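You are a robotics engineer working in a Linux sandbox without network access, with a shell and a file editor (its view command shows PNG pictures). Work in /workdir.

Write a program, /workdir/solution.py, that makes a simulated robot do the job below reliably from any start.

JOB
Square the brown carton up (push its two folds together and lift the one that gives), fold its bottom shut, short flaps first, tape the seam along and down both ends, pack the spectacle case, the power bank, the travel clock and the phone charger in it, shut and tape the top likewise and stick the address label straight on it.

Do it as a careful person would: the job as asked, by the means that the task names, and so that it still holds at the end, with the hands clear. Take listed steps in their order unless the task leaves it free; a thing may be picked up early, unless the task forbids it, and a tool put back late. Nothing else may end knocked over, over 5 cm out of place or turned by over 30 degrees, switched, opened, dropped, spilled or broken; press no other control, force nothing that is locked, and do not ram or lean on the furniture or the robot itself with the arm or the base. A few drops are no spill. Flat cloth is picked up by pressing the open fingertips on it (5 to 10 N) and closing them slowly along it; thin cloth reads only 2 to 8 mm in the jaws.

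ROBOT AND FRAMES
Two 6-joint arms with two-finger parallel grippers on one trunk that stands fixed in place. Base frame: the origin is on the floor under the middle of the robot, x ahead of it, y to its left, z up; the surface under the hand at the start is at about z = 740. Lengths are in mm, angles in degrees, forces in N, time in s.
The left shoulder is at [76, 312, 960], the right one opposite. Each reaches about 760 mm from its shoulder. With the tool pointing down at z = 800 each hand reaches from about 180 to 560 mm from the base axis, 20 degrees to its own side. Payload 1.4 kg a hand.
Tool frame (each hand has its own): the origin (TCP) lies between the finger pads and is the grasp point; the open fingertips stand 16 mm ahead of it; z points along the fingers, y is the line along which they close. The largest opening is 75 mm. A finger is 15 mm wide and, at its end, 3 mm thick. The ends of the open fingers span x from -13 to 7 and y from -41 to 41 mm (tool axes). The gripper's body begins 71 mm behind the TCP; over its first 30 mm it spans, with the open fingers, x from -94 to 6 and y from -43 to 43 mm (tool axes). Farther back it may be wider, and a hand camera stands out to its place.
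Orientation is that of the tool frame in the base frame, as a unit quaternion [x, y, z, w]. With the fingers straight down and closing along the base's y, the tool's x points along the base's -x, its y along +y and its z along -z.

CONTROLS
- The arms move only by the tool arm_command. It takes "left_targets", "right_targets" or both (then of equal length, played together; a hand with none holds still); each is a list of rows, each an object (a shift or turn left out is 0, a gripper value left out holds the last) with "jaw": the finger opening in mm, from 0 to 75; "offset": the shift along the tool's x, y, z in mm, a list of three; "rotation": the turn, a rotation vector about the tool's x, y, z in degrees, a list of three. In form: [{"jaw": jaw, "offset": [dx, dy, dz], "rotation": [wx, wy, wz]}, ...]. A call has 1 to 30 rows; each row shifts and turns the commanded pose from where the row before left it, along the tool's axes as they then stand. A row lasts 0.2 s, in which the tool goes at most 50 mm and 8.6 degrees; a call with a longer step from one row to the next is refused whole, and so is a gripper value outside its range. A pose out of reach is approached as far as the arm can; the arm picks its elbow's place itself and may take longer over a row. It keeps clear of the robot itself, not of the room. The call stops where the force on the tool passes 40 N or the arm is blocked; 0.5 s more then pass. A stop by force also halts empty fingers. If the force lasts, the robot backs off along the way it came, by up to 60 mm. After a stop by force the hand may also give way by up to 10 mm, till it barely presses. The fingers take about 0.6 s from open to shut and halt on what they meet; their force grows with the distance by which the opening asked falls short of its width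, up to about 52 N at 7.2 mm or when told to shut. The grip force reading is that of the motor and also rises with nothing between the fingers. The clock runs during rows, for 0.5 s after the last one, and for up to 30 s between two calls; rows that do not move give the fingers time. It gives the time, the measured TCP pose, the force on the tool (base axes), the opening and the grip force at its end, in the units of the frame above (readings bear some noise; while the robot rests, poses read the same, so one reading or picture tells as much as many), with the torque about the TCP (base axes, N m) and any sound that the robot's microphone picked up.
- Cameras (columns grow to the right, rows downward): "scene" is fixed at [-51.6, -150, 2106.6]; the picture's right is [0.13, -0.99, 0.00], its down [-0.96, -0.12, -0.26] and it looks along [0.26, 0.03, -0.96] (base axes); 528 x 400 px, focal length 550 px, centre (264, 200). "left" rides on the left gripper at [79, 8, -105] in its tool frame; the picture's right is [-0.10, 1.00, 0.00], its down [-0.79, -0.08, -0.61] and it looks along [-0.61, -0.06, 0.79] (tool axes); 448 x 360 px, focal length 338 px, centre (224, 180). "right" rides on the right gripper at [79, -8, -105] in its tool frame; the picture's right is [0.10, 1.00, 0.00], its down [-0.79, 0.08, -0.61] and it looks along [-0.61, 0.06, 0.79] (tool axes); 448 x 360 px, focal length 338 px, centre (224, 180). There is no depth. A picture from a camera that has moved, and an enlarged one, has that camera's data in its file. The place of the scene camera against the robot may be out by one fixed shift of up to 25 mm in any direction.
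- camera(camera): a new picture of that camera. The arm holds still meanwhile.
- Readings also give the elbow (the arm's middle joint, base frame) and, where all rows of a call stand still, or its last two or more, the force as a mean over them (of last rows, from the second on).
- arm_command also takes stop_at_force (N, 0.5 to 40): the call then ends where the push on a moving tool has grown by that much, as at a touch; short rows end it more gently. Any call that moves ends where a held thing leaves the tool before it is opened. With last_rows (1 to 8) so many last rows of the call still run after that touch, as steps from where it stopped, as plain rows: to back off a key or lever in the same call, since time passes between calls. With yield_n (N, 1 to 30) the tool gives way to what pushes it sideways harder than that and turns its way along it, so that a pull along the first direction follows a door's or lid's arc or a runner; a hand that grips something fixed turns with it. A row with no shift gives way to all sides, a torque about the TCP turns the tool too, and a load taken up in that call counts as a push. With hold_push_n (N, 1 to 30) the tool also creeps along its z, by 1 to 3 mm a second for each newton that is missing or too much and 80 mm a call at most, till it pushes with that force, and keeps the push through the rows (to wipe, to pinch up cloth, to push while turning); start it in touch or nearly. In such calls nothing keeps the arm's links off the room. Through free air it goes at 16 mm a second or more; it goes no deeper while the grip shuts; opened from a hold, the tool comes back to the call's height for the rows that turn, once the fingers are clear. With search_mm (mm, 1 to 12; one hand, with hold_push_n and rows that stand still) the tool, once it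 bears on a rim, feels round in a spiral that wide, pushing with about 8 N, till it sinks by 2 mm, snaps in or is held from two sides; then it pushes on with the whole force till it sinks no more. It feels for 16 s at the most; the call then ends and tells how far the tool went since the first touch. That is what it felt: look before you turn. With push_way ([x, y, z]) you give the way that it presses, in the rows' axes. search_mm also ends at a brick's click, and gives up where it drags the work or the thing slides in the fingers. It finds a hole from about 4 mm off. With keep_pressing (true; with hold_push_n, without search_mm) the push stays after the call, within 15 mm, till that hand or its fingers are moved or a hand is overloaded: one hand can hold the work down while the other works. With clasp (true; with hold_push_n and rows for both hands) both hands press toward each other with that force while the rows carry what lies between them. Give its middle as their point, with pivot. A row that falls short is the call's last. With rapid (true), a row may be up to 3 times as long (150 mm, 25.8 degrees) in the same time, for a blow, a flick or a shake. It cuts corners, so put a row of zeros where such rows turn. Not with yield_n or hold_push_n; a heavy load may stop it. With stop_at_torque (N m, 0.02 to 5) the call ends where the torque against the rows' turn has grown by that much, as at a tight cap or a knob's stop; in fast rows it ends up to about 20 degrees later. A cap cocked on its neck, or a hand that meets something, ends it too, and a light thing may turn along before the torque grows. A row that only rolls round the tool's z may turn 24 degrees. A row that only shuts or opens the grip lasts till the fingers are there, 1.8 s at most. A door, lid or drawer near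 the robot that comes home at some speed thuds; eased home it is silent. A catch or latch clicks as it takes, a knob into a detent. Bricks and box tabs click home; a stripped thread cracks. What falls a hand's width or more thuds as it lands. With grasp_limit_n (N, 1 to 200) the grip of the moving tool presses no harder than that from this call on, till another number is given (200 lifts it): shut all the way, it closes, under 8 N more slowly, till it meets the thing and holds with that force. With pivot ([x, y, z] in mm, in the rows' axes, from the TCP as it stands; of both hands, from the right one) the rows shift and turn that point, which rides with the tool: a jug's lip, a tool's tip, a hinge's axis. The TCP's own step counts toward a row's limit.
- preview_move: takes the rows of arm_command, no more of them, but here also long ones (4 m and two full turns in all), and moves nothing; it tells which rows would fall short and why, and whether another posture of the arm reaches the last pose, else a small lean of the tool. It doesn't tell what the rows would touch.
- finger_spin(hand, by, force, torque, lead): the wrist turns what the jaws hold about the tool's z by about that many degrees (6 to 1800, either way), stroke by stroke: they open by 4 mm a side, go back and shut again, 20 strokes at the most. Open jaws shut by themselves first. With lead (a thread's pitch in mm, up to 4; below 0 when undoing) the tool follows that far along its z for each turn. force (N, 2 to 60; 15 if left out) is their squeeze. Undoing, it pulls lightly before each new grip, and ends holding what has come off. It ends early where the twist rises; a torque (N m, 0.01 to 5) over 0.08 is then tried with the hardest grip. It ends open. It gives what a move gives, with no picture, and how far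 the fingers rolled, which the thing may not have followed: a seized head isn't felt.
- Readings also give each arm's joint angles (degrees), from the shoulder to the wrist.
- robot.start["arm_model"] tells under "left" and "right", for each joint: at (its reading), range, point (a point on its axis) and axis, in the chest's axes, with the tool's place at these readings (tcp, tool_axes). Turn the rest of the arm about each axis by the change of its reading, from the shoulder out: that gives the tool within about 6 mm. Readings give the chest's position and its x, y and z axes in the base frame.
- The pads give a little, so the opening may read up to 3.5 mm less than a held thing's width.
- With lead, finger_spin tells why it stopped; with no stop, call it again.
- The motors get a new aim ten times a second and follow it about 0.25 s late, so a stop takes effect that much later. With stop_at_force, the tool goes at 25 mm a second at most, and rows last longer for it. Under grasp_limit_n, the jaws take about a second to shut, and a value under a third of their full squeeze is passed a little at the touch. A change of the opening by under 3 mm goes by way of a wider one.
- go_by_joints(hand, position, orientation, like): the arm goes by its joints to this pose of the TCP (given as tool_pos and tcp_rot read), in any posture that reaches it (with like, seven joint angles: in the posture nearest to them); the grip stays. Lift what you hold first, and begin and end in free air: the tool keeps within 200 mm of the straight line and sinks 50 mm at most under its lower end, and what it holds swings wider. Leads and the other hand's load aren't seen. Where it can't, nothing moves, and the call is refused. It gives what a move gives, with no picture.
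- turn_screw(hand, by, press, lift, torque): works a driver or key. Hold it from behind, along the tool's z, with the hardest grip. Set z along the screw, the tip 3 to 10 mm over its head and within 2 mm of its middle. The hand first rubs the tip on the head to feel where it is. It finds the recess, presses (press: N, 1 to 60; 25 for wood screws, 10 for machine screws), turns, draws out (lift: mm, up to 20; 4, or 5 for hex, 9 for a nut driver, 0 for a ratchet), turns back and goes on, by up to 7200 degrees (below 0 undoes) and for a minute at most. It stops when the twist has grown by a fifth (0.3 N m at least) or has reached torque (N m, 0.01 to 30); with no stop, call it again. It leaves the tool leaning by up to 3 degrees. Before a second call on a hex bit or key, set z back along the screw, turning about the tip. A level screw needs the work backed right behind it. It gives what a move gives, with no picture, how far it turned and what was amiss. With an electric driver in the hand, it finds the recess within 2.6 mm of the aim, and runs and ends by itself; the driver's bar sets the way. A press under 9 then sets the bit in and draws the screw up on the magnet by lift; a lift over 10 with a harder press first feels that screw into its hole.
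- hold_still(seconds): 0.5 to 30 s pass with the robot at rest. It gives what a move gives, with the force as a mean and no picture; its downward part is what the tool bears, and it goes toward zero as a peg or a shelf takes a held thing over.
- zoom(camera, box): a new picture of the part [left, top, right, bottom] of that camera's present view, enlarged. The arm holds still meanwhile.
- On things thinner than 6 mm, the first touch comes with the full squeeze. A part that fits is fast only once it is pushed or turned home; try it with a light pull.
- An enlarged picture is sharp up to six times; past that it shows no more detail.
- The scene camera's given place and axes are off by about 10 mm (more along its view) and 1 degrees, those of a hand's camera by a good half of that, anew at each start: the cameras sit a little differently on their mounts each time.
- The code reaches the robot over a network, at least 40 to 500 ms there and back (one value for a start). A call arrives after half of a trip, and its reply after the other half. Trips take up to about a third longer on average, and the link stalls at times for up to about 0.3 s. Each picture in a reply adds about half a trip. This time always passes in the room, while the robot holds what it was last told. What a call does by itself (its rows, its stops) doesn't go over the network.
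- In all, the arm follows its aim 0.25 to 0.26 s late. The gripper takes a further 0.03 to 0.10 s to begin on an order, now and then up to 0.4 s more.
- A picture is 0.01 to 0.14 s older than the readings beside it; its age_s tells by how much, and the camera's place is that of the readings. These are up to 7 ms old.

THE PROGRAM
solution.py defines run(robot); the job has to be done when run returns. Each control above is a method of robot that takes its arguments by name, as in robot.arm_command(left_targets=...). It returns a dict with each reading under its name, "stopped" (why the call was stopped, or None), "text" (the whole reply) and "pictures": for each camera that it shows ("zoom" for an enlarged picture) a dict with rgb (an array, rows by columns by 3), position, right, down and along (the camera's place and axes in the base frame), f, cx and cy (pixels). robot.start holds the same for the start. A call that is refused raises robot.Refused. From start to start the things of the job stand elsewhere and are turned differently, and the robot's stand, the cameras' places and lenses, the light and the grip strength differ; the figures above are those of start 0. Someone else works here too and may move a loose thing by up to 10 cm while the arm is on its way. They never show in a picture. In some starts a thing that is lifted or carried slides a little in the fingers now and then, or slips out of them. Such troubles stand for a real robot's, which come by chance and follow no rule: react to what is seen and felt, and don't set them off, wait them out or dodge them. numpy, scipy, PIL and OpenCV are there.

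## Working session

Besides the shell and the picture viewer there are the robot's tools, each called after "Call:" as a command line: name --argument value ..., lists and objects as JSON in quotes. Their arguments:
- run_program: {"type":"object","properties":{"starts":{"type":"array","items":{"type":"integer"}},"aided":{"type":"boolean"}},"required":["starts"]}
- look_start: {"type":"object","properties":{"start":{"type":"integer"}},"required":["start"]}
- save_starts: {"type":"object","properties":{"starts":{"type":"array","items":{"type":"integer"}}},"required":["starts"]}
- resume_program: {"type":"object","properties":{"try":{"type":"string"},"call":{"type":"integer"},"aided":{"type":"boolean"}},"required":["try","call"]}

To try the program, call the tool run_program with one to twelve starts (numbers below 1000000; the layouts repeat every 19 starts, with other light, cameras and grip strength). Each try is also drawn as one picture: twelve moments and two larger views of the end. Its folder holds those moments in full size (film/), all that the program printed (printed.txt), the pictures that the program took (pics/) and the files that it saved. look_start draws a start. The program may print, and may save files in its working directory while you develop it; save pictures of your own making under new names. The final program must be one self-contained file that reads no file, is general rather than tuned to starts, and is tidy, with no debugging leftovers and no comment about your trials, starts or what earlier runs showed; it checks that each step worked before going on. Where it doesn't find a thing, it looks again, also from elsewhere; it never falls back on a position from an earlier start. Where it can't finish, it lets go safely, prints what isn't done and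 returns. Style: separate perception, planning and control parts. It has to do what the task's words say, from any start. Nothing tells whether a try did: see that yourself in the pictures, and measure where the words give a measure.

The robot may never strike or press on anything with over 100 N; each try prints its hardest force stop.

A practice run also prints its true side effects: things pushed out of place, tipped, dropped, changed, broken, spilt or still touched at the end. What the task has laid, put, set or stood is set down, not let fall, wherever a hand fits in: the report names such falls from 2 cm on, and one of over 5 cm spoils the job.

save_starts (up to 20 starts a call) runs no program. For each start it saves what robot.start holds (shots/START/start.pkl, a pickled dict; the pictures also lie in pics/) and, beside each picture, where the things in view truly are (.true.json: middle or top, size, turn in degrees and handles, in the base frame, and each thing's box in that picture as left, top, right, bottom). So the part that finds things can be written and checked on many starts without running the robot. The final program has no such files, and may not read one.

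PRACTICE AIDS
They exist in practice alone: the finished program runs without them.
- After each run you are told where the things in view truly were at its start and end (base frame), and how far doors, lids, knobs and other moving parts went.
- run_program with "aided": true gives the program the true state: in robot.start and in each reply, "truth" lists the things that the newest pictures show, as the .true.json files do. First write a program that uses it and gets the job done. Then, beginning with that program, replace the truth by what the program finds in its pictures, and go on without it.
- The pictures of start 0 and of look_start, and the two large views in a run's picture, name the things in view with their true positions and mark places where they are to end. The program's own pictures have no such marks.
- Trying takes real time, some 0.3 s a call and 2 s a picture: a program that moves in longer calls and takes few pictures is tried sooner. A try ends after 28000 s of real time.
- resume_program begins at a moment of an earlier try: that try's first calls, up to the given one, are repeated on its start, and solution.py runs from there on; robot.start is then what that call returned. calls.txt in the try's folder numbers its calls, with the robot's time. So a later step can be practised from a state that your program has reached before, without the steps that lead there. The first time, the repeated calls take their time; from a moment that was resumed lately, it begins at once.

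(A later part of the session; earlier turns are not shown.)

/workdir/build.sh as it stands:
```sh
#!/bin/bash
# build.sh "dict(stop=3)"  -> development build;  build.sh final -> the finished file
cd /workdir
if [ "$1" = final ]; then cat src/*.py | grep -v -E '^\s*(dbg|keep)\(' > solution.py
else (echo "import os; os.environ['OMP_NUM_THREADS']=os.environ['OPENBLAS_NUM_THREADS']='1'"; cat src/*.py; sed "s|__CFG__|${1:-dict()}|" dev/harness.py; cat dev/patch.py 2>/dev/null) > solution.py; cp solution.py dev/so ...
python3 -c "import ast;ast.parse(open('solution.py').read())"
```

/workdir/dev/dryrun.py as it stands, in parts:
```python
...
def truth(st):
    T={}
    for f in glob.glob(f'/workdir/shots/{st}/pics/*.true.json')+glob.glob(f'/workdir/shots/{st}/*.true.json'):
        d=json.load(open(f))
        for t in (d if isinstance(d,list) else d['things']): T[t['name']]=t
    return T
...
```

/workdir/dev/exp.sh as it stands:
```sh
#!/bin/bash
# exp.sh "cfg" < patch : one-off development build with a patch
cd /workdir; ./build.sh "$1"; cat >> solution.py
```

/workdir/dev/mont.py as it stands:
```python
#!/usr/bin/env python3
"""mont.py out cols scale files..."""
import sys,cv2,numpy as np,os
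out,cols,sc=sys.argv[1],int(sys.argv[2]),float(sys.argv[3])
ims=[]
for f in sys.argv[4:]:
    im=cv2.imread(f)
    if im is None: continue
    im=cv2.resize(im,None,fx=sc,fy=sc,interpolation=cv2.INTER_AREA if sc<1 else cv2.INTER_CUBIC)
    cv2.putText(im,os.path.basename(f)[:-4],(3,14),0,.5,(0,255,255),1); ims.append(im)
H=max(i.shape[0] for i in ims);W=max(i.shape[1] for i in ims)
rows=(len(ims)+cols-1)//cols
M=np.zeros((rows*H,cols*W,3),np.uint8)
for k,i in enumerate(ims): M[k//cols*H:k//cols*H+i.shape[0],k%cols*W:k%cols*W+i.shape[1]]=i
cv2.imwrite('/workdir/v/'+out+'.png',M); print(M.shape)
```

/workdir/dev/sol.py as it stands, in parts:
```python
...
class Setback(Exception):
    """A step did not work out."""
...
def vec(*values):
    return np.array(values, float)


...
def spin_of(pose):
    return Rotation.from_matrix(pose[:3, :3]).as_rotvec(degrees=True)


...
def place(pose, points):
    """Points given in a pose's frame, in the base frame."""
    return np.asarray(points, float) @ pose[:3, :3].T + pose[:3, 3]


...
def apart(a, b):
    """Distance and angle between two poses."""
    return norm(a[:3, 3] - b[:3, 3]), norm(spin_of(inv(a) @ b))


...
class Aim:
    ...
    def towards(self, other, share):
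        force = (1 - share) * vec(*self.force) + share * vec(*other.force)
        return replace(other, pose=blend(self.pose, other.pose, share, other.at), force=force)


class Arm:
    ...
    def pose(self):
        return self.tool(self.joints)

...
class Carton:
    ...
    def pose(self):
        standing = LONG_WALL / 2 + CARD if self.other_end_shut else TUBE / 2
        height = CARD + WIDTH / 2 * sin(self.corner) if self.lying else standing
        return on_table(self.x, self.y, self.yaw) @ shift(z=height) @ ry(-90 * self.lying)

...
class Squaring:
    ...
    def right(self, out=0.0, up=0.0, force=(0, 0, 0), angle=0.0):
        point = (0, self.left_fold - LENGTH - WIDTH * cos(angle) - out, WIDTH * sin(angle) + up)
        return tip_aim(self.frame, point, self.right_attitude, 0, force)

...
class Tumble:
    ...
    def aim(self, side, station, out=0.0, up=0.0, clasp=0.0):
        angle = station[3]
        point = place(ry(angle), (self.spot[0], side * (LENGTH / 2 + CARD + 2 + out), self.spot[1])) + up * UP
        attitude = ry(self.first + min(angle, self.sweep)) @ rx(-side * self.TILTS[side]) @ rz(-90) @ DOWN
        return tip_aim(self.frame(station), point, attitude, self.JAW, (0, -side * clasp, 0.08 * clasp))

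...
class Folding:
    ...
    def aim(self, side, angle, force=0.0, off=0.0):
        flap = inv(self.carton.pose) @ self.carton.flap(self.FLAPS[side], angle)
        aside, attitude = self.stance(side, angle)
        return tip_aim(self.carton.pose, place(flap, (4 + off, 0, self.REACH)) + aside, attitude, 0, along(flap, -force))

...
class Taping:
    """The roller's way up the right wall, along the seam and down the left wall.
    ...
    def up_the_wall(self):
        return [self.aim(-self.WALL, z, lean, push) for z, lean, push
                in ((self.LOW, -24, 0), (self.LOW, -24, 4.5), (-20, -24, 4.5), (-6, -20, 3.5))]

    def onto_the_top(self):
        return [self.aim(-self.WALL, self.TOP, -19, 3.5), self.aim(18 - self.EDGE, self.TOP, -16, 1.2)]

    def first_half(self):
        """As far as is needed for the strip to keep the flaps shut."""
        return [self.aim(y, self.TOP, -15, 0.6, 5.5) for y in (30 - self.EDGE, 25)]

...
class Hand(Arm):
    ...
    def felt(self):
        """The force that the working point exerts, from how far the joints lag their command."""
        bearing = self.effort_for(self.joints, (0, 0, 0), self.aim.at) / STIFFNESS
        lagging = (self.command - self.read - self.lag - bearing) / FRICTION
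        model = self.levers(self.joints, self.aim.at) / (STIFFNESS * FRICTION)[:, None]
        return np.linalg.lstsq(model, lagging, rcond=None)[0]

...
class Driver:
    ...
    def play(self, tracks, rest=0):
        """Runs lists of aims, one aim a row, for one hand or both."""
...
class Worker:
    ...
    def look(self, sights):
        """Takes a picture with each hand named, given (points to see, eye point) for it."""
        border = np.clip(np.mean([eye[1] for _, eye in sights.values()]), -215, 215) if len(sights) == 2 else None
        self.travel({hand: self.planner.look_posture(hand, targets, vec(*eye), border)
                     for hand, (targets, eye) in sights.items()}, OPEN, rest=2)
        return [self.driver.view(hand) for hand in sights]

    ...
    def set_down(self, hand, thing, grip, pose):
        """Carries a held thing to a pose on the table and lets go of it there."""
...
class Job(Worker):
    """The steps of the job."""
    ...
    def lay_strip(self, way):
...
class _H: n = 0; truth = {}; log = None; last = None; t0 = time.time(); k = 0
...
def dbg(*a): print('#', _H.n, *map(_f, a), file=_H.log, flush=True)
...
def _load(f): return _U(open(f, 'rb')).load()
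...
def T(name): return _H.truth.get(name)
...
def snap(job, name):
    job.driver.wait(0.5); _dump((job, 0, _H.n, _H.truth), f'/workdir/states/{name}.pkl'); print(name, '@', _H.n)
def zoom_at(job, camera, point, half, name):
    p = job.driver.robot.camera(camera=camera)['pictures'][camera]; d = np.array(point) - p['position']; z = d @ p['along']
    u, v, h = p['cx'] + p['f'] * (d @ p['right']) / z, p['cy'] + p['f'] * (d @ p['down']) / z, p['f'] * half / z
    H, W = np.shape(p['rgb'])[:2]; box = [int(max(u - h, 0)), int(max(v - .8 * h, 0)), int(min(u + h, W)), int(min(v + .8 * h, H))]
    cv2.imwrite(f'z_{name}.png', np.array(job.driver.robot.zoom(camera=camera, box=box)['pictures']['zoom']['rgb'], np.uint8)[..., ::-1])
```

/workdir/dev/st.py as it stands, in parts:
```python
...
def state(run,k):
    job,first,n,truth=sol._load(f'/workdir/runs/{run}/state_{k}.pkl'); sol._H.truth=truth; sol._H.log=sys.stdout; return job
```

Call:
resume_program --try "081_start9" --call 373 --aided true

```text
start 9: the program ran to its end; ended at 1023 s after 78 calls; force stops 0; side effects: lost carton back top is still touched; lost carton front top is still touched; picture: runs/082_start9/film.png
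truly, at the start (base frame, mm): spectacle case middle [219.0, 194.0, 757.0], turned 149.0 degrees; brown carton inside top [295.0, -145.0, 818.0], turned -90.0 degrees; power bank middle [363.0, 45.0, 751.0], turned 102.0 degrees; travel clock middle [380.0, 220.0, 753.0], turned 115.0 degrees; phone charger middle [497.0, 243.0, 754.0], turned 21.0 degrees; address label middle [510.0, 120.0, 815.0], turned -90.0 degrees; brown carton left bottom flap middle [255.0, -110.0, 748.0], turned to 0.0 degrees (shut 90.0, open 0.0); brown carton left wall middle [340.0, -110.0, 748.0], turned to 2.0 degrees (shut 90.0, open 0.0); brown carton front bottom flap middle [251.0, -145.0, 742.0], turned to 0.0 degrees (shut 90.0, open 0.0); brown carton left top flap middle [425.0, -110.0, 748.0], turned to 0.0 degrees (shut 90.0, open 0.0); brown carton back wall middle [340.0, -295.0, 751.0], turned to 178.0 degrees (shut 90.0, open 0.0); brown carton back bottom flap middle [251.0, -295.0, 751.0], turned to 0.0 degrees (shut 90.0, open 0.0); brown carton front top flap middle [429.0, -145.0, 742.0], turned to 0.0 degrees (shut 90.0, open 0.0); brown carton back top flap middle [429.0, -295.0, 751.0], turned to 0.0 degrees (shut 90.0, open 0.0); carton leaflet middle [569.0, -210.0, 883.0], turned -90.0 degrees; label feeder middle [536.0, 120.0, 777.0], turned -90.0 degrees
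truly, at the end (base frame, mm): brown carton middle [476.0, -126.0, 792.0], turned -90.0 degrees; spectacle case middle [448.0, -123.0, 764.0], turned 0.0 degrees; address label middle [510.0, 120.0, 815.0], turned -90.0 degrees; brown carton left top flap middle [399.0, -52.0, 839.0], turned to 90.0 degrees (shut 90.0, open 0.0); brown carton left wall middle [399.0, -14.0, 792.0], turned to 90.2 degrees (shut 90.0, open 0.0); brown carton back top flap middle [361.0, -126.0, 843.0], turned to 90.3 degrees (shut 90.0, open 0.0); brown carton front top flap middle [438.0, -126.0, 843.0], turned to 90.3 degrees (shut 90.0, open 0.0); brown carton back wall middle [322.0, -126.0, 792.0], turned to 89.8 degrees (shut 90.0, open 0.0); brown carton right top flap middle [399.0, -200.0, 839.0], turned to 90.1 degrees (shut 90.0, open 0.0); brown carton right bottom flap middle [399.0, -200.0, 745.0], turned to 89.7 degrees (shut 90.0, open 0.0); brown carton right wall middle [399.0, -238.0, 792.0], turned to 90.2 degrees (shut 90.0, open 0.0); label feeder middle [536.0, 120.0, 777.0], turned -90.0 degrees; carton leaflet middle [569.0, -210.0, 883.0], turned -90.0 degrees
truly, parts that move: brown carton left bottom flap turns from 90 (shut) to 0 (open) degrees: 0 at the start, 0 to 90.3 on the way, 89.7 at the end; brown carton left wall turns from 90 (shut) to 0 (open) degrees: 2 at the start, 2 to 91.2 on the way, 90.2 at the end; brown carton front bottom flap turns from 90 (shut) to 0 (open) degrees: 0 at the start, 0 to 90.4 on the way, 90 at the end; brown carton left top flap turns from 90 (shut) to 0 (open) degrees: 0 at the start, 0 to 138.5 on the way, 90 at the end; brown carton back wall turns from 90 (shut) to 0 (open) degrees: 178 at the start, 88.8 to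 178 on the way, 89.8 at the end; brown carton back bottom flap turns from 90 (shut) to 0 (open) degrees: 0 at the start, 0 to 90.1 on the way, 90 at the end; brown carton front top flap turns from 90 (shut) to 0 (open) degrees: 0 at the start, -0.6 to 90.3 on the way, 90.3 at the end; brown carton back top flap turns from 90 (shut) to 0 (open) degrees: 0 at the start, -0.3 to 90.3 on the way, 90.3 at the end
16@410 17@426 18@443 19@451 real 234 cpu 20
```

```bash
cd /workdir && dev/l | grep -v -E "shift plan|grasp" | sed -E 's/ (bbf|fbf):[0-9]+\??//g'
```

```text
== runs/082_start9
# 373 packing phone charger {yaw=1.1} 0.8 
# 376 spot phone charger 1.1 500,240/-69 err 3.0,-3.1/-0.1
# 381 spot phone charger 1.0 501,234/-67 err 4.4,-9.0/2.1
# 392 spot phone charger 1.1 314,61/-136 err -9.7,-4.4/-0.2
# 398 spot phone charger 0.9 315,62/-137 err -8.8,-3.3/-0.5
# 403 placed [0.2 -1.5 5.6] carton 476,-127,792 y-90 t90 harger 384,-150,785 y-178 t2
# 406 out carton 476,-127,792 y-90 t90 harger 384,-146,783 y-178 t4
# 409 carton 0.9 401,-125/0.5 c89.3 f[0 0 0 0] err [1.6 1.9 1.9] | carton 476,-127,792 y-90 t90 lw:91
# 410 fold {x=-25.3 left_lean=-0.9 right_lean=-1.1 left_tilt=8.9 right_tilt=6.7} 7.4 pen6.6
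# 412 (-25, 0) [-2.2 -0.7 -1.7] [-1.4 1.2 -1.1] carton 476,-127,792 y-90 t90 lw:91
# 413 (0, 0) [-2.1 -0.3 -2.1] [-0.3 0.2 -0. ] carton 476,-127,792 y-90 t90 lw:91
# 414 (25, 1.5) [-1.6 9.6 -4. ] [1. -8.6 -2.5] carton 476,-127,792 y-90 t90 ltf:15 lw:91 rtf:13
# 415 (50, 3) [-1.7 7.5 -3.2] [1.2 -7.5 -0.3] carton 476,-127,792 y-90 t90 ltf:44 lw:91 rtf:41
# 416 (75, 4) [-2.4 5.6 -5. ] [0.9 -4.7 -2.5] carton 476,-127,792 y-90 t90 ltf:75 lw:91 rtf:73
# 417 (100, 4) [-4. 4.7 -3.4] [-0.4 -4. -2.5] carton 476,-127,792 y-90 t90 ltf:101 lw:91 rtf:103
# 418 (120, 4) [-2.4 3.5 -3.8] [-1. -2.5 -2.9] carton 476,-127,792 y-90 t90 ltf:123 lw:91 rtf:124
# 419 (138, 4) [-1.4 3.6 -0.9] [-1.3 -0.9 0. ] carton 476,-127,792 y-90 t90 ltf:138 lw:91 rtf:138
# 420 (154, 4) [-1.4 -6.9 6.9] [-0.7 10.5 8.3] carton 476,-127,792 y-90 t90 ltf:138 lw:91 rtf:138
# 422 left carton 476,-127,792 y-90 t90 ltf:84 lw:91 rtf:84
# 425 carton 0.9 401,-123/0.9 c88.3 f[1 -1 88 88] err [1.3 2.8 1.9] | carton 476,-127,792 y-90 t90 ltf:84 lw:91 rtf:84
# 426 fold {y=8.9 left_tilt=41.8 right_tilt=33.9 left_lean=-21.5 right_lean=11.8} 13.7 r2s30:leaflet=5 pen0.0
# 429 (-18, 0) [-1. 1.6 -2.6] [-0.5 1. -1.1] carton 476,-127,792 y-90 t90 ltf:84 lw:91 rtf:84
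# 430 (0, 0) [-1.5 0.1 -1.9] [0.7 1.6 -1.4] carton 476,-127,792 y-90 t90 ltf:83 lw:91 rtf:84
# 431 (12, 4) [-2.4 0.9 -2.5] [3.1 1.6 -2.7] btf:9 carton 476,-127,792 y-90 t90 ftf:10 ltf:83 lw:91 rtf:84
# 432 (28, 7) [-10.6 0.2 -0.1] [12.6 2.3 0.5] btf:16 carton 476,-127,792 y-90 t90 ftf:15 ltf:84 lw:91 rtf:84
# 433 (48, 7.3) [-10.8 -1. -5.9] [13.1 2.8 4.6] btf:42 carton 476,-127,792 y-90 t90 ftf:34 ltf:86 lw:90 rtf:86
# 434 (68, 6.6) [-15.3 -1.8 -4.4] [10.8 2.5 2.8] btf:64 carton 476,-127,792 y-90 t90 ftf:59 ltf:88 lw:90 rtf:88
# 435 (84, 7) [-15.6 -2.4 -5.4] [9.1 2.7 3.7] btf:90 carton 476,-127,792 y-90 t90 ftf:77 ltf:90 lw:90 rtf:90
# 436 (91, 10) [-14.7 -2.7 2. ] [8.2 2.7 -1. ] btf:90 carton 476,-127,792 y-90 t90 ftf:90 ltf:90 lw:90 rtf:90
# 438 left btf:53 carton 476,-127,792 y-90 t90 ftf:53 ltf:87 lw:90 rtf:87
# 442 carton 0.9 401,-124/0.3 c89.3 f[54 51 88 88] err [1.5 2.9 1.9] | btf:53 carton 476,-127,792 y-90 t90 ftf:53 ltf:87 lw:90 rtf:87
# 443 hold {tilt=42.0} 0.0 
# 445 hold [-2.8 -1.2 -1. ] btf:53 carton 476,-127,792 y-90 t90 ftf:53 ltf:87 lw:90 rtf:87
# 446 hold [-5.5 3. -7. ] btf:71 carton 476,-127,792 y-90 t90 ftf:75 ltf:89 lw:90 rtf:89
# 447 hold [-4.5 3.9 -5.9] btf:90 carton 476,-126,792 y-90 t90 ftf:90 ltf:90 lw:90 rtf:90
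# 448 hold [-5.7 3.2 1. ] btf:90 carton 476,-126,792 y-90 t90 ftf:90 ltf:90 lw:90 rtf:90
# 450 carton 0.9 400,-123/0.4 c89.3 f[90 90 90 90] err [0.6 2.3 1.9] | btf:90 carton 476,-126,792 y-90 t90 ftf:90 ltf:90 lw:90 rtf:90
```

```bash
cd /workdir; ./build.sh "dict()"
```

```text
(no output)
```

Call:
resume_program --try "082_start9" --call 451 --aided true

```text
start 9: the program ran to its end; ended at 1232 s after 86 calls; force stops 0; side effects: none; picture: runs/083_start9/film.png
truly, at the start (base frame, mm): spectacle case middle [219.0, 194.0, 757.0], turned 149.0 degrees; brown carton inside top [295.0, -145.0, 818.0], turned -90.0 degrees; power bank middle [363.0, 45.0, 751.0], turned 102.0 degrees; travel clock middle [380.0, 220.0, 753.0], turned 115.0 degrees; phone charger middle [497.0, 243.0, 754.0], turned 21.0 degrees; address label middle [510.0, 120.0, 815.0], turned -90.0 degrees; brown carton left bottom flap middle [255.0, -110.0, 748.0], turned to 0.0 degrees (shut 90.0, open 0.0); brown carton left wall middle [340.0, -110.0, 748.0], turned to 2.0 degrees (shut 90.0, open 0.0); brown carton front bottom flap middle [251.0, -145.0, 742.0], turned to 0.0 degrees (shut 90.0, open 0.0); brown carton left top flap middle [425.0, -110.0, 748.0], turned to 0.0 degrees (shut 90.0, open 0.0); brown carton back wall middle [340.0, -295.0, 751.0], turned to 178.0 degrees (shut 90.0, open 0.0); brown carton back bottom flap middle [251.0, -295.0, 751.0], turned to 0.0 degrees (shut 90.0, open 0.0); brown carton front top flap middle [429.0, -145.0, 742.0], turned to 0.0 degrees (shut 90.0, open 0.0); brown carton back top flap middle [429.0, -295.0, 751.0], turned to 0.0 degrees (shut 90.0, open 0.0); carton leaflet middle [569.0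, -210.0, 883.0], turned -90.0 degrees; label feeder middle [536.0, 120.0, 777.0], turned -90.0 degrees
truly, at the end (base frame, mm): brown carton middle [476.0, -126.0, 792.0], turned -90.0 degrees; address label middle [371.0, -113.0, 845.0], turned -179.0 degrees; red tape gun middle [374.0, -544.0, 769.0], turned 5.0 degrees; brown carton left top flap middle [399.0, -52.0, 839.0], turned to 90.0 degrees (shut 90.0, open 0.0); brown carton back top flap middle [361.0, -126.0, 843.0], turned to 90.3 degrees (shut 90.0, open 0.0); brown carton left wall middle [399.0, -14.0, 792.0], turned to 90.2 degrees (shut 90.0, open 0.0); brown carton front top flap middle [438.0, -126.0, 843.0], turned to 90.1 degrees (shut 90.0, open 0.0); brown carton right wall middle [399.0, -238.0, 792.0], turned to 90.2 degrees (shut 90.0, open 0.0); brown carton back wall middle [322.0, -126.0, 792.0], turned to 89.8 degrees (shut 90.0, open 0.0); brown carton right top flap middle [400.0, -199.0, 839.0], turned to 90.0 degrees (shut 90.0, open 0.0); label feeder middle [536.0, 120.0, 777.0], turned -90.0 degrees; carton leaflet middle [569.0, -210.0, 883.0], turned -90.0 degrees
truly, parts that move: brown carton left bottom flap turns from 90 (shut) to 0 (open) degrees: 0 at the start, 0 to 90 on the way, 89.7 at the end; brown carton left wall turns from 90 (shut) to 0 (open) degrees: 2 at the start, 2 to 91.2 on the way, 90.2 at the end; brown carton front bottom flap turns from 90 (shut) to 0 (open) degrees: 0 at the start, 0 to 90.3 on the way, 90 at the end; brown carton left top flap turns from 90 (shut) to 0 (open) degrees: 0 at the start, 0 to 138.5 on the way, 90 at the end; brown carton back wall turns from 90 (shut) to 0 (open) degrees: 178 at the start, 88.8 to 178 on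 the way, 89.8 at the end; brown carton back bottom flap turns from 90 (shut) to 0 (open) degrees: 0 at the start, 0 to 0 on the way, 0 at the end; brown carton front top flap turns from 90 (shut) to 0 (open) degrees: 0 at the start, -0.6 to 90.3 on the way, 90.1 at the end; brown carton back top flap turns from 90 (shut) to 0 (open) degrees: 0 at the start, -0.3 to 90.3 on the way, 90.3 at the end
20@492 21@518 22@537 real 307 cpu 8
```

```bash
cd /workdir && dev/l | grep -v -E "shift plan|grasp" | sed -E 's/ (bbf|fbf|lw|ltf|rtf):[0-9]+\??//g'
```

```text
== runs/083_start9
# 451 taping {tilt=5.6 last_lean=82.5 x=-55.3 y=0.8 yaw=-68.0 pitch=-27.3 roll=16.3} 1.0 r3*J5=172
# 454 spot tape gun 0.8 387,-600/17 err 3.3,1.4/-1.8
# 458 spot tape gun 0.8 387,-599/18 err 3.4,2.5/-1.1
# 465 roll [-5.3 -120.5 -10.2] [-5.3 4.9 -4.2] rrrrrrrrrrsrsr btf:90 carton 476,-126,792 y-90 t90 ftf:90
# 466 roll [-3.6 -82.7 14.6] [-3.6 12.7 2.6] rrrrrrrrrrsrsr btf:90 carton 476,-127,792 y-90 t90 ftf:90
# 467 roll [4. 28.9 14.9] [4. 3.9 2.9] rrrrrrrrrrsrsrsrrr btf:90 carton 476,-127,792 y-90 t90 ftf:90
# 471 roll [-0.1 82. 6.2] [-0.1 -1.4 -5.8] rrrrrrrrrrsrsrsrrrrrr btf:90 carton 476,-127,792 y-90 t90 ftf:90
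# 472 roll [-2.6 126.8 -21.6] [-2.6 0.4 -1.6] rrrrrrrrrrsrsrsrrrrrr btf:90 carton 476,-127,792 y-90 t90 ftf:90
# 475 roll [-5.1 127.7 -64.2] [-5.1 2.2 -0.2] rrrrrrrrrrsrsrsrrrrrrrr btf:90 carton 476,-127,792 y-90 t90 ftf:90
# 479 roll [2.7 248.9 -67.4] [2.7 -1.5 -5.4] rrrrrrrrrrsrsrsrrrrrrrrs btf:90 carton 476,-127,792 y-90 t90 ftf:90
# 491 carton 0.9 400,-124/0.5 c89.3 f[90 90 90 90] err [0.9 3.1 1.9] | btf:90 carton 476,-127,792 y-90 t90 ftf:90
# 494 spot address label 0.7 512,124/0 err 1.6,3.6/0.4
# 494 label -1 {pitch=27.0 skew=0.0 roll=0.0 y=0.0} 0.0 
# 494 label 1 {pitch=25.0 skew=13.4 roll=-0.0 y=-7.8} 6.5 l12J6=-113
# 499 taken label 404,119,877 y-90 t39
# 503 laid [0.4 -0.5 -1.2] label 370,-115,856 y-180 t4 carton 476,-127,792 y-90 t90
# 503 press {tilt=25.0 lean=-10.0} 0.0 
# 508 left [1.7 0.3 -2.5] label 370,-113,847 y-179 t0 carton 476,-126,792 y-90 t90
# 514 pressed label 371,-113,845 y-179 t0 carton 476,-126,792 y-90 t90
# 517 carton 0.9 400,-123/0.4 c89.3 f[90 90 90 90] err [1. 2.6 1.9] | btf:90 carton 476,-126,792 y-90 t90 ftf:90
# 518 gun shift {tilt=0.0} 0.0 pen0.0
# 520 spot tape gun 1.1 382,-599/18 err 3.1,1.8/-1.4
# 528 spot tape gun 1.1 380,-600/17 err 1.5,0.6/-2.0
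```

```bash
cd /workdir; cp -r src /workdir/dev/src_083; P=runs/083_start9/pics; ls $P/*.png | awk -F/ '{print $NF}' | tr '\n' ' '; python3 dev/mont.py a 2 1.4 $(ls $P/*.png | tail -4 | head -2)
```

```text
529_right.png 533_right.png 544_left.png 567_left.png 568_right.png 571_left.png 594_left.png 595_right.png 598_right.png 606_right.png (504, 1254, 3)
```

View /workdir/v/a.png

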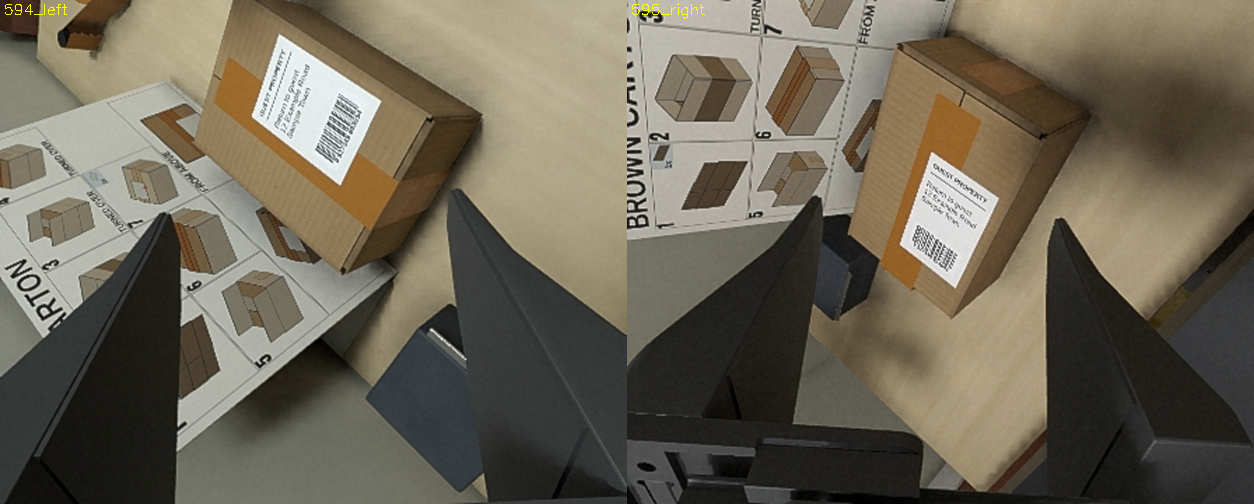

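```bash
cd /workdir && grep -E "^(46[1-7]) " runs/083_start9/log.txt | sed -E 's/ (bw|rw|lbf|rbf|bbf|fbf|lw|btf|ftf|ltf|rtf):[0-9]+\??//g' | cut -c1-200; cat dev/p_tape.py; dev/l 075 | head -24; python3 - <<'EOF'
import cv2
a=cv2.imread('/workdir/runs/083_start9/pics/595_right.png')[15:135,180:340]; b=cv2.imread('/workdir/runs/083_start9/pics/568_right.png')
cv2.imwrite('/workdir/v/a.png',cv2.hconcat([cv2.resize(cv2.convertScaleAbs(a,alpha=1.5),(720,540),interpolation=cv2.INTER_CUBIC),cv2.resize(cv2.convertScaleAbs(b,alpha=1.3),(672,540),interpolation=cv2.INTER_CUBIC)]))
EOF
```

```text
461 arm r[402,-449,946] w22 carton 476,-126,792 y-90 t90 
462 arm r[402,-427,956] w22 carton 476,-126,792 y-90 t90 
463 arm r[403,-369,959] w22 carton 476,-126,792 y-90 t90 
464 arm r[401,-371,960] w22 carton 476,-127,792 y-90 t90 
465 arm r[399,-340,1014] w22 carton 476,-126,792 y-90 t90 !! heard: rip, snap, rip
466 arm r[399,-295,1045] w22 carton 476,-127,792 y-90 t90 
467 arm r[401,-177,1044] w22 carton 476,-127,792 y-90 t90 !! heard: snap, rip, rip, rip
def patch(job):
    def go():
        job.lay_strip(job.way); job.set_down(job.right, job.gun, job.way.grip, job.gun.pose); job.see_carton(job.carton)
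    steps=Job.steps; Job.steps=lambda s:[('tape',go)]
== runs/075_start9
# 197 roll [-4.3 -120.1 -8.3] [-4.3 5.4 -2.3] r bbf:90 carton 328,-124,866 y-90 t90 fbf:91 lw:91
# 198 roll [-2.2 -83.3 17. ] [-2. 12.1 5. ] rr bbf:90 carton 328,-124,866 y-90 t90 fbf:91 lw:91
# 199 roll [4.8 27.9 17.7] [4.9 2.8 5.7] rrrrr bbf:90 carton 328,-124,866 y-90 t90 fbf:91 lw:91
# 203 roll [-1.1 82. 8.1] [-1.1 -1.4 -3.9] rrrrrrrr bbf:90 carton 327,-124,866 y-90 t90 fbf:91 lw:91
# 204 roll [-2.8 124.2 -16.4] [-2.9 -2.2 3.6] rrrrrrrr bbf:90 carton 327,-129,866 y-90 t90 fbf:91 lw:91
# 207 roll [-8.1 121.5 -60. ] [-8.1 -3.8 4. ] rrrrrrrrrr bbf:90 carton 327,-131,866 y-91 t90 fbf:91 lw:91
# 211 roll [1.5 248.9 -65.7] [1.5 -1.5 -3.7] rrrrrrrrrrs bbf:90 carton 327,-131,866 y-91 t90 fbf:91 lw:91
# 221 carton 0.9 406,-130/-0.8 c91.0 f[90 90 90 90] err [2.8 0.5 0. ] | bbf:90 carton 327,-131,866 y-91 t90 fbf:91 lw:91
```

View /workdir/v/a.png

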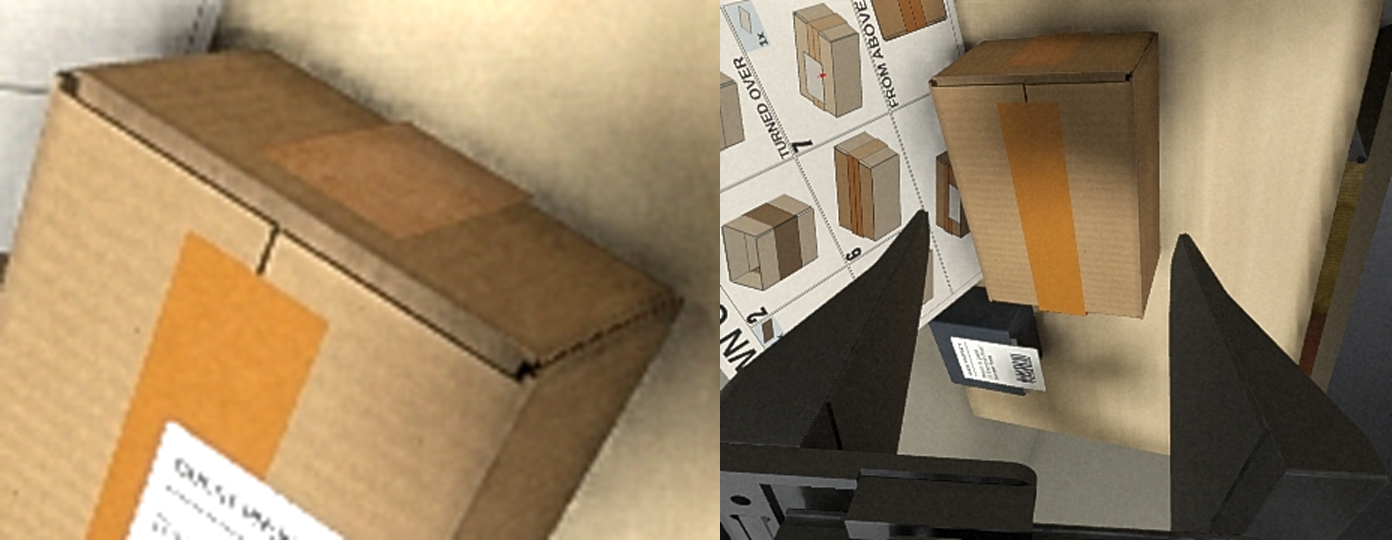

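```bash
cd /workdir && dev/py <<'EOF'
job=state('083_start9',20)
print(sol._H.truth.keys()); print(sol._H.truth['red tape gun'])
import glob
f=glob.glob('runs/083_start9/k_*gun.pkl')[0]
(v,G,c),tr_=sol._load(f); print(tr_['red tape gun']); print(place(G,(-141.5,51,29)), spin_of(inv(c.top)@G@inv(Taping.UPRIGHT)))
f=glob.glob('runs/075_start9/k_*gun.pkl')[0]
(v2,G2,c2),tr2=sol._load(f); print(tr2['red tape gun']); print(place(G2,(-141.5,51,29)), spin_of(inv(c2.top)@G2@inv(Taping.UPRIGHT)))
EOF
python3 dev/mont.py a 3 1.0 runs/083_start9/pics/529_right.png runs/083_start9/pics/533_right.png runs/083_start9/pics/544_left.png
```

```text
dict_keys(['spectacle case', 'inside', 'power bank', 'travel clock', 'phone charger', 'address label', 'left bottom flap', 'left wall', 'front bottom flap', 'left top flap', 'back wall', 'back bottom flap', 'front top flap', 'back top flap', 'carton leaflet', 'label feeder', 'red tape gun', 'brown carton', 'right bottom flap', 'right wall', 'right top flap'])
{'name': 'red tape gun', 'centre': [379.0, -601.0, 769.0], 'size': [307.0, 125.0, 58.0], 'yaw': 19.0, 'tilt': 0, 'foot_top_z': [740.0, 798.0], 'handles': [[296.0, -647.0, 769.0]], 'n': 487}
{'name': 'red tape gun', 'centre': [397.0, -183.0, 983.0], 'size': [307.0, 125.0, 58.0], 'yaw': 77.0, 'tilt': 93, 'foot_top_z': [818.0, 1148.0], 'handles': [[392.0, -188.0, 1077.0]], 'n': 468}
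[ 403.4 -182.2  983.1] [15.9 -0.2 -0.4]
{'name': 'red tape gun', 'centre': [399.0, -184.0, 1056.0], 'size': [307.0, 125.0, 58.0], 'yaw': 74.0, 'tilt': 94, 'foot_top_z': [891.0, 1221.0], 'handles': [[392.0, -189.0, 1151.0]], 'n': 200}
[ 407.  -182.6 1057.8] [16.1 -0.8 -0.1]
(360, 1344, 3)
```

View /workdir/v/a.png

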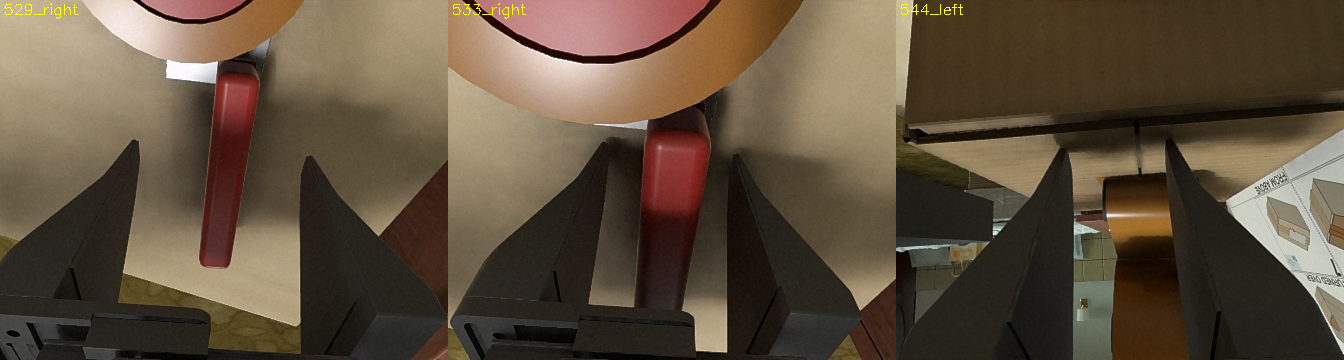

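```bash
cd /workdir && cat > dev/p_fine.py <<'EOF'
def fine(job, aims, step=4.0):
    R=job.right
    for b in aims:
        a=R.aim; n=int(max(norm(place(a.pose,b.at)-place(b.pose,b.at)),apart(a.pose,b.pose)[1],3*norm(vec(*a.force)-b.force))/step)+1
        for k in range(n):
            job.driver.sounds=[]; job.driver.play({R:[a.towards(b,(k+1)/n)]}); I=inv(job.carton.top); t=T('red tape gun'); G=R.pose@inv(job.way.grip)
            dbg('aim',place(I@R.aim.pose,b.at)[1:],'is',place(I@R.pose,b.at),'lean',-spin_of(I@G@inv(Taping.UPRIGHT))[0],t['yaw']-90,'F',R.felt(),'d',t['centre']-place(G,(-141.5,51,29)),''.join(s[0] for s in job.driver.sounds))
EOF
(cat dev/p_fine.py; cat <<'EOF'
def patch(job):
    def lay(self, way):
        self.way=way; snap(self,'tape1')
        fine(self, way.up_the_wall()+way.onto_the_top()+way.first_half()[:1], 5)
        raise Setback('end')
    Job.lay_strip=lay
EOF
) | dev/exp.sh "dict(stop=20)"
```

```text
(no output)
```

Call:
resume_program --try "082_start9" --call 451 --aided true

```text
start 9: the program ran to its end; ended at 1085 s after 49 calls; force stops 0; side effects: lost carton back top is still touched; lost carton front top is still touched; lost gun is still touched; picture: runs/084_start9/film.png
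truly, at the start (base frame, mm): spectacle case middle [219.0, 194.0, 757.0], turned 149.0 degrees; brown carton inside top [295.0, -145.0, 818.0], turned -90.0 degrees; power bank middle [363.0, 45.0, 751.0], turned 102.0 degrees; travel clock middle [380.0, 220.0, 753.0], turned 115.0 degrees; phone charger middle [497.0, 243.0, 754.0], turned 21.0 degrees; address label middle [510.0, 120.0, 815.0], turned -90.0 degrees; brown carton left bottom flap middle [255.0, -110.0, 748.0], turned to 0.0 degrees (shut 90.0, open 0.0); brown carton left wall middle [340.0, -110.0, 748.0], turned to 2.0 degrees (shut 90.0, open 0.0); brown carton front bottom flap middle [251.0, -145.0, 742.0], turned to 0.0 degrees (shut 90.0, open 0.0); brown carton left top flap middle [425.0, -110.0, 748.0], turned to 0.0 degrees (shut 90.0, open 0.0); brown carton back wall middle [340.0, -295.0, 751.0], turned to 178.0 degrees (shut 90.0, open 0.0); brown carton back bottom flap middle [251.0, -295.0, 751.0], turned to 0.0 degrees (shut 90.0, open 0.0); brown carton front top flap middle [429.0, -145.0, 742.0], turned to 0.0 degrees (shut 90.0, open 0.0); brown carton back top flap middle [429.0, -295.0, 751.0], turned to 0.0 degrees (shut 90.0, open 0.0); carton leaflet middle [569.0, -210.0, 883.0], turned -90.0 degrees; label feeder middle [536.0, 120.0, 777.0], turned -90.0 degrees
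truly, at the end (base frame, mm): address label middle [510.0, 120.0, 815.0], turned -90.0 degrees; brown carton left top flap middle [399.0, -53.0, 839.0], turned to 90.0 degrees (shut 90.0, open 0.0); brown carton left wall middle [400.0, -14.0, 792.0], turned to 90.1 degrees (shut 90.0, open 0.0); red tape gun middle [393.0, -289.0, 982.0], turned 77.0 degrees; brown carton back top flap middle [361.0, -126.0, 843.0], turned to 90.3 degrees (shut 90.0, open 0.0); brown carton front top flap middle [438.0, -127.0, 843.0], turned to 90.3 degrees (shut 90.0, open 0.0); brown carton back wall middle [323.0, -126.0, 792.0], turned to 89.9 degrees (shut 90.0, open 0.0); brown carton right top flap middle [400.0, -200.0, 839.0], turned to 90.0 degrees (shut 90.0, open 0.0); brown carton right wall middle [399.0, -238.0, 792.0], turned to 90.1 degrees (shut 90.0, open 0.0); label feeder middle [536.0, 120.0, 777.0], turned -90.0 degrees; carton leaflet middle [569.0, -210.0, 883.0], turned -90.0 degrees
truly, parts that move: brown carton left bottom flap turns from 90 (shut) to 0 (open) degrees: 0 at the start, 0 to 0 on the way, 0 at the end; brown carton left wall turns from 90 (shut) to 0 (open) degrees: 2 at the start, 2 to 90.2 on the way, 90.1 at the end; brown carton front bottom flap turns from 90 (shut) to 0 (open) degrees: 0 at the start, 0 to 0 on the way, 0 at the end; brown carton left top flap turns from 90 (shut) to 0 (open) degrees: 0 at the start, 0 to 90 on the way, 90 at the end; brown carton back wall turns from 90 (shut) to 0 (open) degrees: 178 at the start, 89.8 to 178 on the way, 89.9 at the end; brown carton back bottom flap turns from 90 (shut) to 0 (open) degrees: 0 at the start, 0 to 0 on the way, 0 at the end; brown carton front top flap turns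 from 90 (shut) to 0 (open) degrees: 0 at the start, 0 to 90.3 on the way, 90.3 at the end; brown carton back top flap turns from 90 (shut) to 0 (open) degrees: 0 at the start, 0 to 90.3 on the way, 90.3 at the end
tape1 @ 468
FAIL 19 taping the top 500 Setback('end')
real 95 cpu 4
```

```bash
cd /workdir && dev/l "" "aim" | cut -c3-
```

```text
 runs/084_start9
469 aim [-133.4 -58. ] is [3.2 -136.2 -54.1] lean -23.3 -10.0 F [-2.5 -1.5 3.2] d [-6.5 -0.6 -0.7] 
470 aim [-129.4 -58. ] is [1.2 -130.8 -56. ] lean -23.6 -9.0 F [-0.4 -0.3 0.9] d [-6.4 -0.6 -0.4] 
471 aim [-125.4 -58. ] is [2.2 -127.1 -55.7] lean -23.5 -9.0 F [-1.3 -0.8 1.8] d [-6.1 -0.4 -0.8] 
472 aim [-125.4 -58. ] is [0. -122.6 -55.9] lean -24.3 -8.0 F [-3.3 -0.9 3.5] d [-5.8 -1.4 -1.2] 
473 aim [-125.4 -58. ] is [-0.1 -122.3 -55.1] lean -24.4 -8.0 F [-3.5 0.4 3.7] d [-6.4 -1.5 -0.8] 
474 aim [-125.4 -58. ] is [-0.1 -122.1 -54.8] lean -24.4 -8.0 F [-3. 2.2 3.2] d [-6.5 -1.7 -1.1] r
475 aim [-125.4 -53.2] is [-1.1 -122. -52.3] lean -24.6 -7.0 F [-3.1 2.2 3.2] d [-6.8 -1.5 -2.3] 
476 aim [-125.4 -48.5] is [-2.1 -122. -48.4] lean -24.5 -7.0 F [-2.7 2.4 3. ] d [-6.2 -0.6 -1.3] 
477 aim [-125.4 -43.7] is [-3.3 -121.3 -45.3] lean -24.6 -7.0 F [-2.7 2.4 3. ] d [-5.7 -2.2 -1.2] sr
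478 aim [-125.4 -39. ] is [-3. -121.4 -40.1] lean -24.5 -7.0 F [-2.4 2.6 2.7] d [-6.8 -1.2 -1.5] 
479 aim [-125.4 -34.2] is [-3.4 -121.2 -35.9] lean -24.6 -7.0 F [-2.2 2.7 2.5] d [-6.6 -1.3 -0.6] 
480 aim [-125.4 -29.5] is [-3.5 -121.2 -31.5] lean -24.6 -6.0 F [-2. 2.9 2.3] d [-6.5 -1.3 -1. ] r
481 aim [-125.4 -24.7] is [-3.9 -121.4 -27.2] lean -24.5 -6.0 F [-1.8 3. 2.2] d [-6.3 -1.2 -1.4] 
482 aim [-125.4 -20. ] is [-3.8 -121.6 -21.8] lean -24.5 -6.0 F [-1.9 2.9 2.4] d [-7.1 -1. -1. ] 
483 aim [-125.4 -15.3] is [-4.6 -121. -17.8] lean -23.2 -6.0 F [-0.3 3.6 0.7] d [-7. -2.1 -1.2] 
484 aim [-125.4 -10.7] is [-5.7 -120.8 -13.7] lean -21.8 -6.0 F [-0.8 2.8 1.8] d [-7.5 -1.9 -0.8] 
485 aim [-125.4 -6. ] is [-5.4 -121.6 -9.6] lean -20.4 -7.0 F [0.3 3.3 0.1] d [-7.3 -0.9 -1.3] 
486 aim [-125.4 -1.5] is [-5.4 -121. -4.5] lean -20.4 -7.0 F [0. 3. 0.6] d [-7.4 -1.6 -1.4] 
487 aim [-125.4 3. ] is [-5.6 -121.1 -1.3] lean -20.1 -7.0 F [-1. 2.5 1.5] d [-7. -1.2 -0.2] 
488 aim [-125.4 7.5] is [-2.9 -112.7 11.1] lean -21.3 -8.0 F [-1.5 1.4 1.1] d [-7.6 -1. -1.4] 
489 aim [-125.4 12. ] is [-7.4 -102.2 16.4] lean -22.3 -5.0 F [-2.6 -0.3 2.1] d [-8. -0.8 -1.1] 
490 aim [-121.1 12. ] is [-11. -92.8 16.1] lean -22.5 -3.0 F [-0.8 -0.2 0.6] d [-8. 0.2 -1.3] 
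491 aim [-116.8 12. ] is [-10.9 -89.1 16. ] lean -22.2 -3.0 F [-1.8 -1.4 2.1] d [-7.5 -0. -0.7] 
492 aim [-112.5 12. ] is [-10. -87.1 15.7] lean -21.5 -4.0 F [0.1 -0.3 -0. ] d [-8.1 -0.4 -0.7] 
493 aim [-108.3 12. ] is [-8.6 -86.4 15.3] lean -20.5 -5.0 F [-0.2 -0.4 0.4] d [-7.2 -0. 0. ] 
494 aim [-104. 12.] is [-6.2 -84.8 15.9] lean -19.7 -7.0 F [-0.5 -0.5 0.5] d [-7.3 -0.4 -1.1] 
495 aim [-99.7 12. ] is [-4.2 -82.9 15.4] lean -18.9 -8.0 F [-1.4 -1. 1.3] d [-8.2 0.3 -0.8] 
496 aim [-95.4 12. ] is [-3.6 -81.7 14.7] lean -18.0 -10.0 F [-1.7 -1.1 1.7] d [-7.9 0.2 0.4] 
497 aim [-92.4 12. ] is [-2.3 -80.7 15. ] lean -17.6 -11.0 F [-2.6 -1.5 1.3] d [-7.2 0.3 -0.6] 
498 aim [-89.4 12. ] is [-1. -80. 15.7] lean -17.2 -11.0 F [-1.3 -0.8 -1.5] d [-7.7 0.7 -0.9] r
499 aim [-86.4 12. ] is [-0.3 -78.4 16.3] lean -16.7 -12.0 F [-1. -0.5 -3.2] d [-7.8 0.1 -2.4] 
500 aim [-83.4 12. ] is [0. -77.6 15.9] lean -16.0 -13.0 F [-2.1 -0.9 -3.2] d [-7.7 -0.1 -2. ] 
```

```bash
cd /workdir && cat >> dev/p_fine.py <<'EOF'
def show_ends(job):
    c=job.carton
    job.look({h:(place(c.top,(0,113*h.side,-25)),place(c.top,(-60,330*h.side,130))) for h in job.hands})
    for h in job.hands: zoom_at(job,h.name,place(c.top,(0,105*h.side,-25)),95,h.name)
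EOF
(cat dev/p_fine.py; cat <<'EOF'
def patch(job):
    def go():
        way=job.way
        fine(job, way.up_the_wall()+way.onto_the_top()+way.first_half()[:1], 5)
        Taping.up_the_wall=Taping.onto_the_top=lambda s:[job.right.aim]
        job.lay_strip(way); job.set_down(job.right, job.gun, job.way.grip, job.gun.pose); show_ends(job)
    Job.steps=lambda s:[('tape',go)]
EOF
) | dev/exp.sh "dict(state='/workdir/states/tape1.pkl')"
```

```text
(no output)
```

Call:
resume_program --try "084_start9" --call 468 --aided true

```text
start 9: the program ran to its end; ended at 1120 s after 44 calls; force stops 0; side effects: lost carton back top is still touched; lost gun is still touched; picture: runs/085_start9/film.png
truly, at the start (base frame, mm): spectacle case middle [219.0, 194.0, 757.0], turned 149.0 degrees; brown carton inside top [295.0, -145.0, 818.0], turned -90.0 degrees; power bank middle [363.0, 45.0, 751.0], turned 102.0 degrees; travel clock middle [380.0, 220.0, 753.0], turned 115.0 degrees; phone charger middle [497.0, 243.0, 754.0], turned 21.0 degrees; address label middle [510.0, 120.0, 815.0], turned -90.0 degrees; brown carton left bottom flap middle [255.0, -110.0, 748.0], turned to 0.0 degrees (shut 90.0, open 0.0); brown carton left wall middle [340.0, -110.0, 748.0], turned to 2.0 degrees (shut 90.0, open 0.0); brown carton front bottom flap middle [251.0, -145.0, 742.0], turned to 0.0 degrees (shut 90.0, open 0.0); brown carton left top flap middle [425.0, -110.0, 748.0], turned to 0.0 degrees (shut 90.0, open 0.0); brown carton back wall middle [340.0, -295.0, 751.0], turned to 178.0 degrees (shut 90.0, open 0.0); brown carton back bottom flap middle [251.0, -295.0, 751.0], turned to 0.0 degrees (shut 90.0, open 0.0); brown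 carton front top flap middle [429.0, -145.0, 742.0], turned to 0.0 degrees (shut 90.0, open 0.0); brown carton back top flap middle [429.0, -295.0, 751.0], turned to 0.0 degrees (shut 90.0, open 0.0); carton leaflet middle [569.0, -210.0, 883.0], turned -90.0 degrees; label feeder middle [536.0, 120.0, 777.0], turned -90.0 degrees
truly, at the end (base frame, mm): address label middle [510.0, 120.0, 815.0], turned -90.0 degrees; brown carton back top flap middle [361.0, -126.0, 843.0], turned to 90.3 degrees (shut 90.0, open 0.0); brown carton back wall middle [323.0, -126.0, 792.0], turned to 89.9 degrees (shut 90.0, open 0.0); red tape gun middle [391.0, 136.0, 852.0], turned -89.0 degrees; brown carton left top flap middle [400.0, -53.0, 839.0], turned to 90.0 degrees (shut 90.0, open 0.0); brown carton front top flap middle [438.0, -127.0, 843.0], turned to 90.3 degrees (shut 90.0, open 0.0); brown carton right top flap middle [399.0, -200.0, 839.0], turned to 90.0 degrees (shut 90.0, open 0.0); brown carton left wall middle [400.0, -15.0, 792.0], turned to 90.1 degrees (shut 90.0, open 0.0); label feeder middle [536.0, 120.0, 777.0], turned -90.0 degrees; carton leaflet middle [569.0, -210.0, 883.0], turned -90.0 degrees
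truly, parts that move: brown carton left bottom flap turns from 90 (shut) to 0 (open) degrees: 0 at the start, 0 to 0 on the way, 0 at the end; brown carton left wall turns from 90 (shut) to 0 (open) degrees: 2 at the start, 2 to 90.2 on the way, 90.1 at the end; brown carton front bottom flap turns from 90 (shut) to 0 (open) degrees: 0 at the start, 0 to 0 on the way, 0 at the end; brown carton left top flap turns from 90 (shut) to 0 (open) degrees: 0 at the start, 0 to 90 on the way, 90 at the end; brown carton back wall turns from 90 (shut) to 0 (open) degrees: 178 at the start, 89.8 to 178 on the way, 89.9 at the end; brown carton back bottom flap turns from 90 (shut) to 0 (open) degrees: 0 at the start, 0 to 0 on the way, 0 at the end; brown carton front top flap turns from 90 (shut) to 0 (open) degrees: 0 at the start, 0 to 90.3 on the way, 90.3 at the end; brown carton back top flap turns from 90 (shut) to 0 (open) degrees: 0 at the start, 0 to 90.3 on the way, 90.3 at the end
FAIL 0 tape 512 Setback('an arm fell short of its way')
real 120 cpu 1
```

```bash
cd /workdir && dev/l "" "aim.* [rs]+$|roll" 100| cut -c3-; python3 dev/mont.py a 2 1 runs/085_start9/z_*.png
```

```text
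 runs/085_start9
474 aim [-125.4 -58. ] is [-0.3 -121.9 -54.7] lean -24.4 -9.0 F [-3.9 1.6 4.1] d [-6.1 -1. -1.2] r
477 aim [-125.4 -43.7] is [-2.4 -121.3 -44.7] lean -24.5 -7.0 F [-2.6 2.6 2.5] d [-6.1 -1.2 -0.9] 
480 aim [-125.4 -29.5] is [-3. -121.1 -31.3] lean -24.5 -7.0 F [-2.6 2.6 2.7] d [-6.8 -1.5 -1.4] r
497 aim [-92.4 12. ] is [-2.4 -81.2 15.7] lean -17.7 -10.0 F [-0.2 -0.3 -1.2] d [-8.2 0. -1.1] r
501 roll [0.3 -77.7 16.2] [0.2 5.7 4.2] bbf:90? btf:90 carton 476,-127,792 y-90 t90 fbf:90? ftf:90
502 roll [0.3 -77.7 16.2] [0.2 5.7 4.2] bbf:90? btf:90 carton 476,-127,792 y-90 t90 fbf:90? ftf:90
503 roll [4.6 29.4 15.4] [4.6 4.4 3.4] rr bbf:90? btf:90 carton 476,-127,792 y-90 t90 fbf:90? ftf:
507 roll [-0.9 81.4 6.3] [-0.9 -2. -5.7] rrrrr bbf:90? btf:90 carton 476,-127,792 y-90 t90 fbf:90?
508 roll [-3.9 126.8 -22.1] [-3.9 0.4 -2.1] rrrrr bbf:90? btf:90 carton 476,-127,792 y-90 t90 fbf:
511 roll [-5. 128.5 -65.1] [-5.1 3.1 -1.1] rrrrrrr bbf:90? btf:90 carton 476,-127,792 y-90 t90 fbf[ WARN:0@0.014] global loadsave.cpp:275 findDecoder imread_('runs/085_start9/z_*.png'): can't open/read file: check file path/integrity
Traceback (most recent call last):
  File "/workdir/dev/mont.py", line 11, in <module>
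    H=max(i.shape[0] for i in ims);W=max(i.shape[1] for i in ims)
ValueError: max() iterable argument is empty
```

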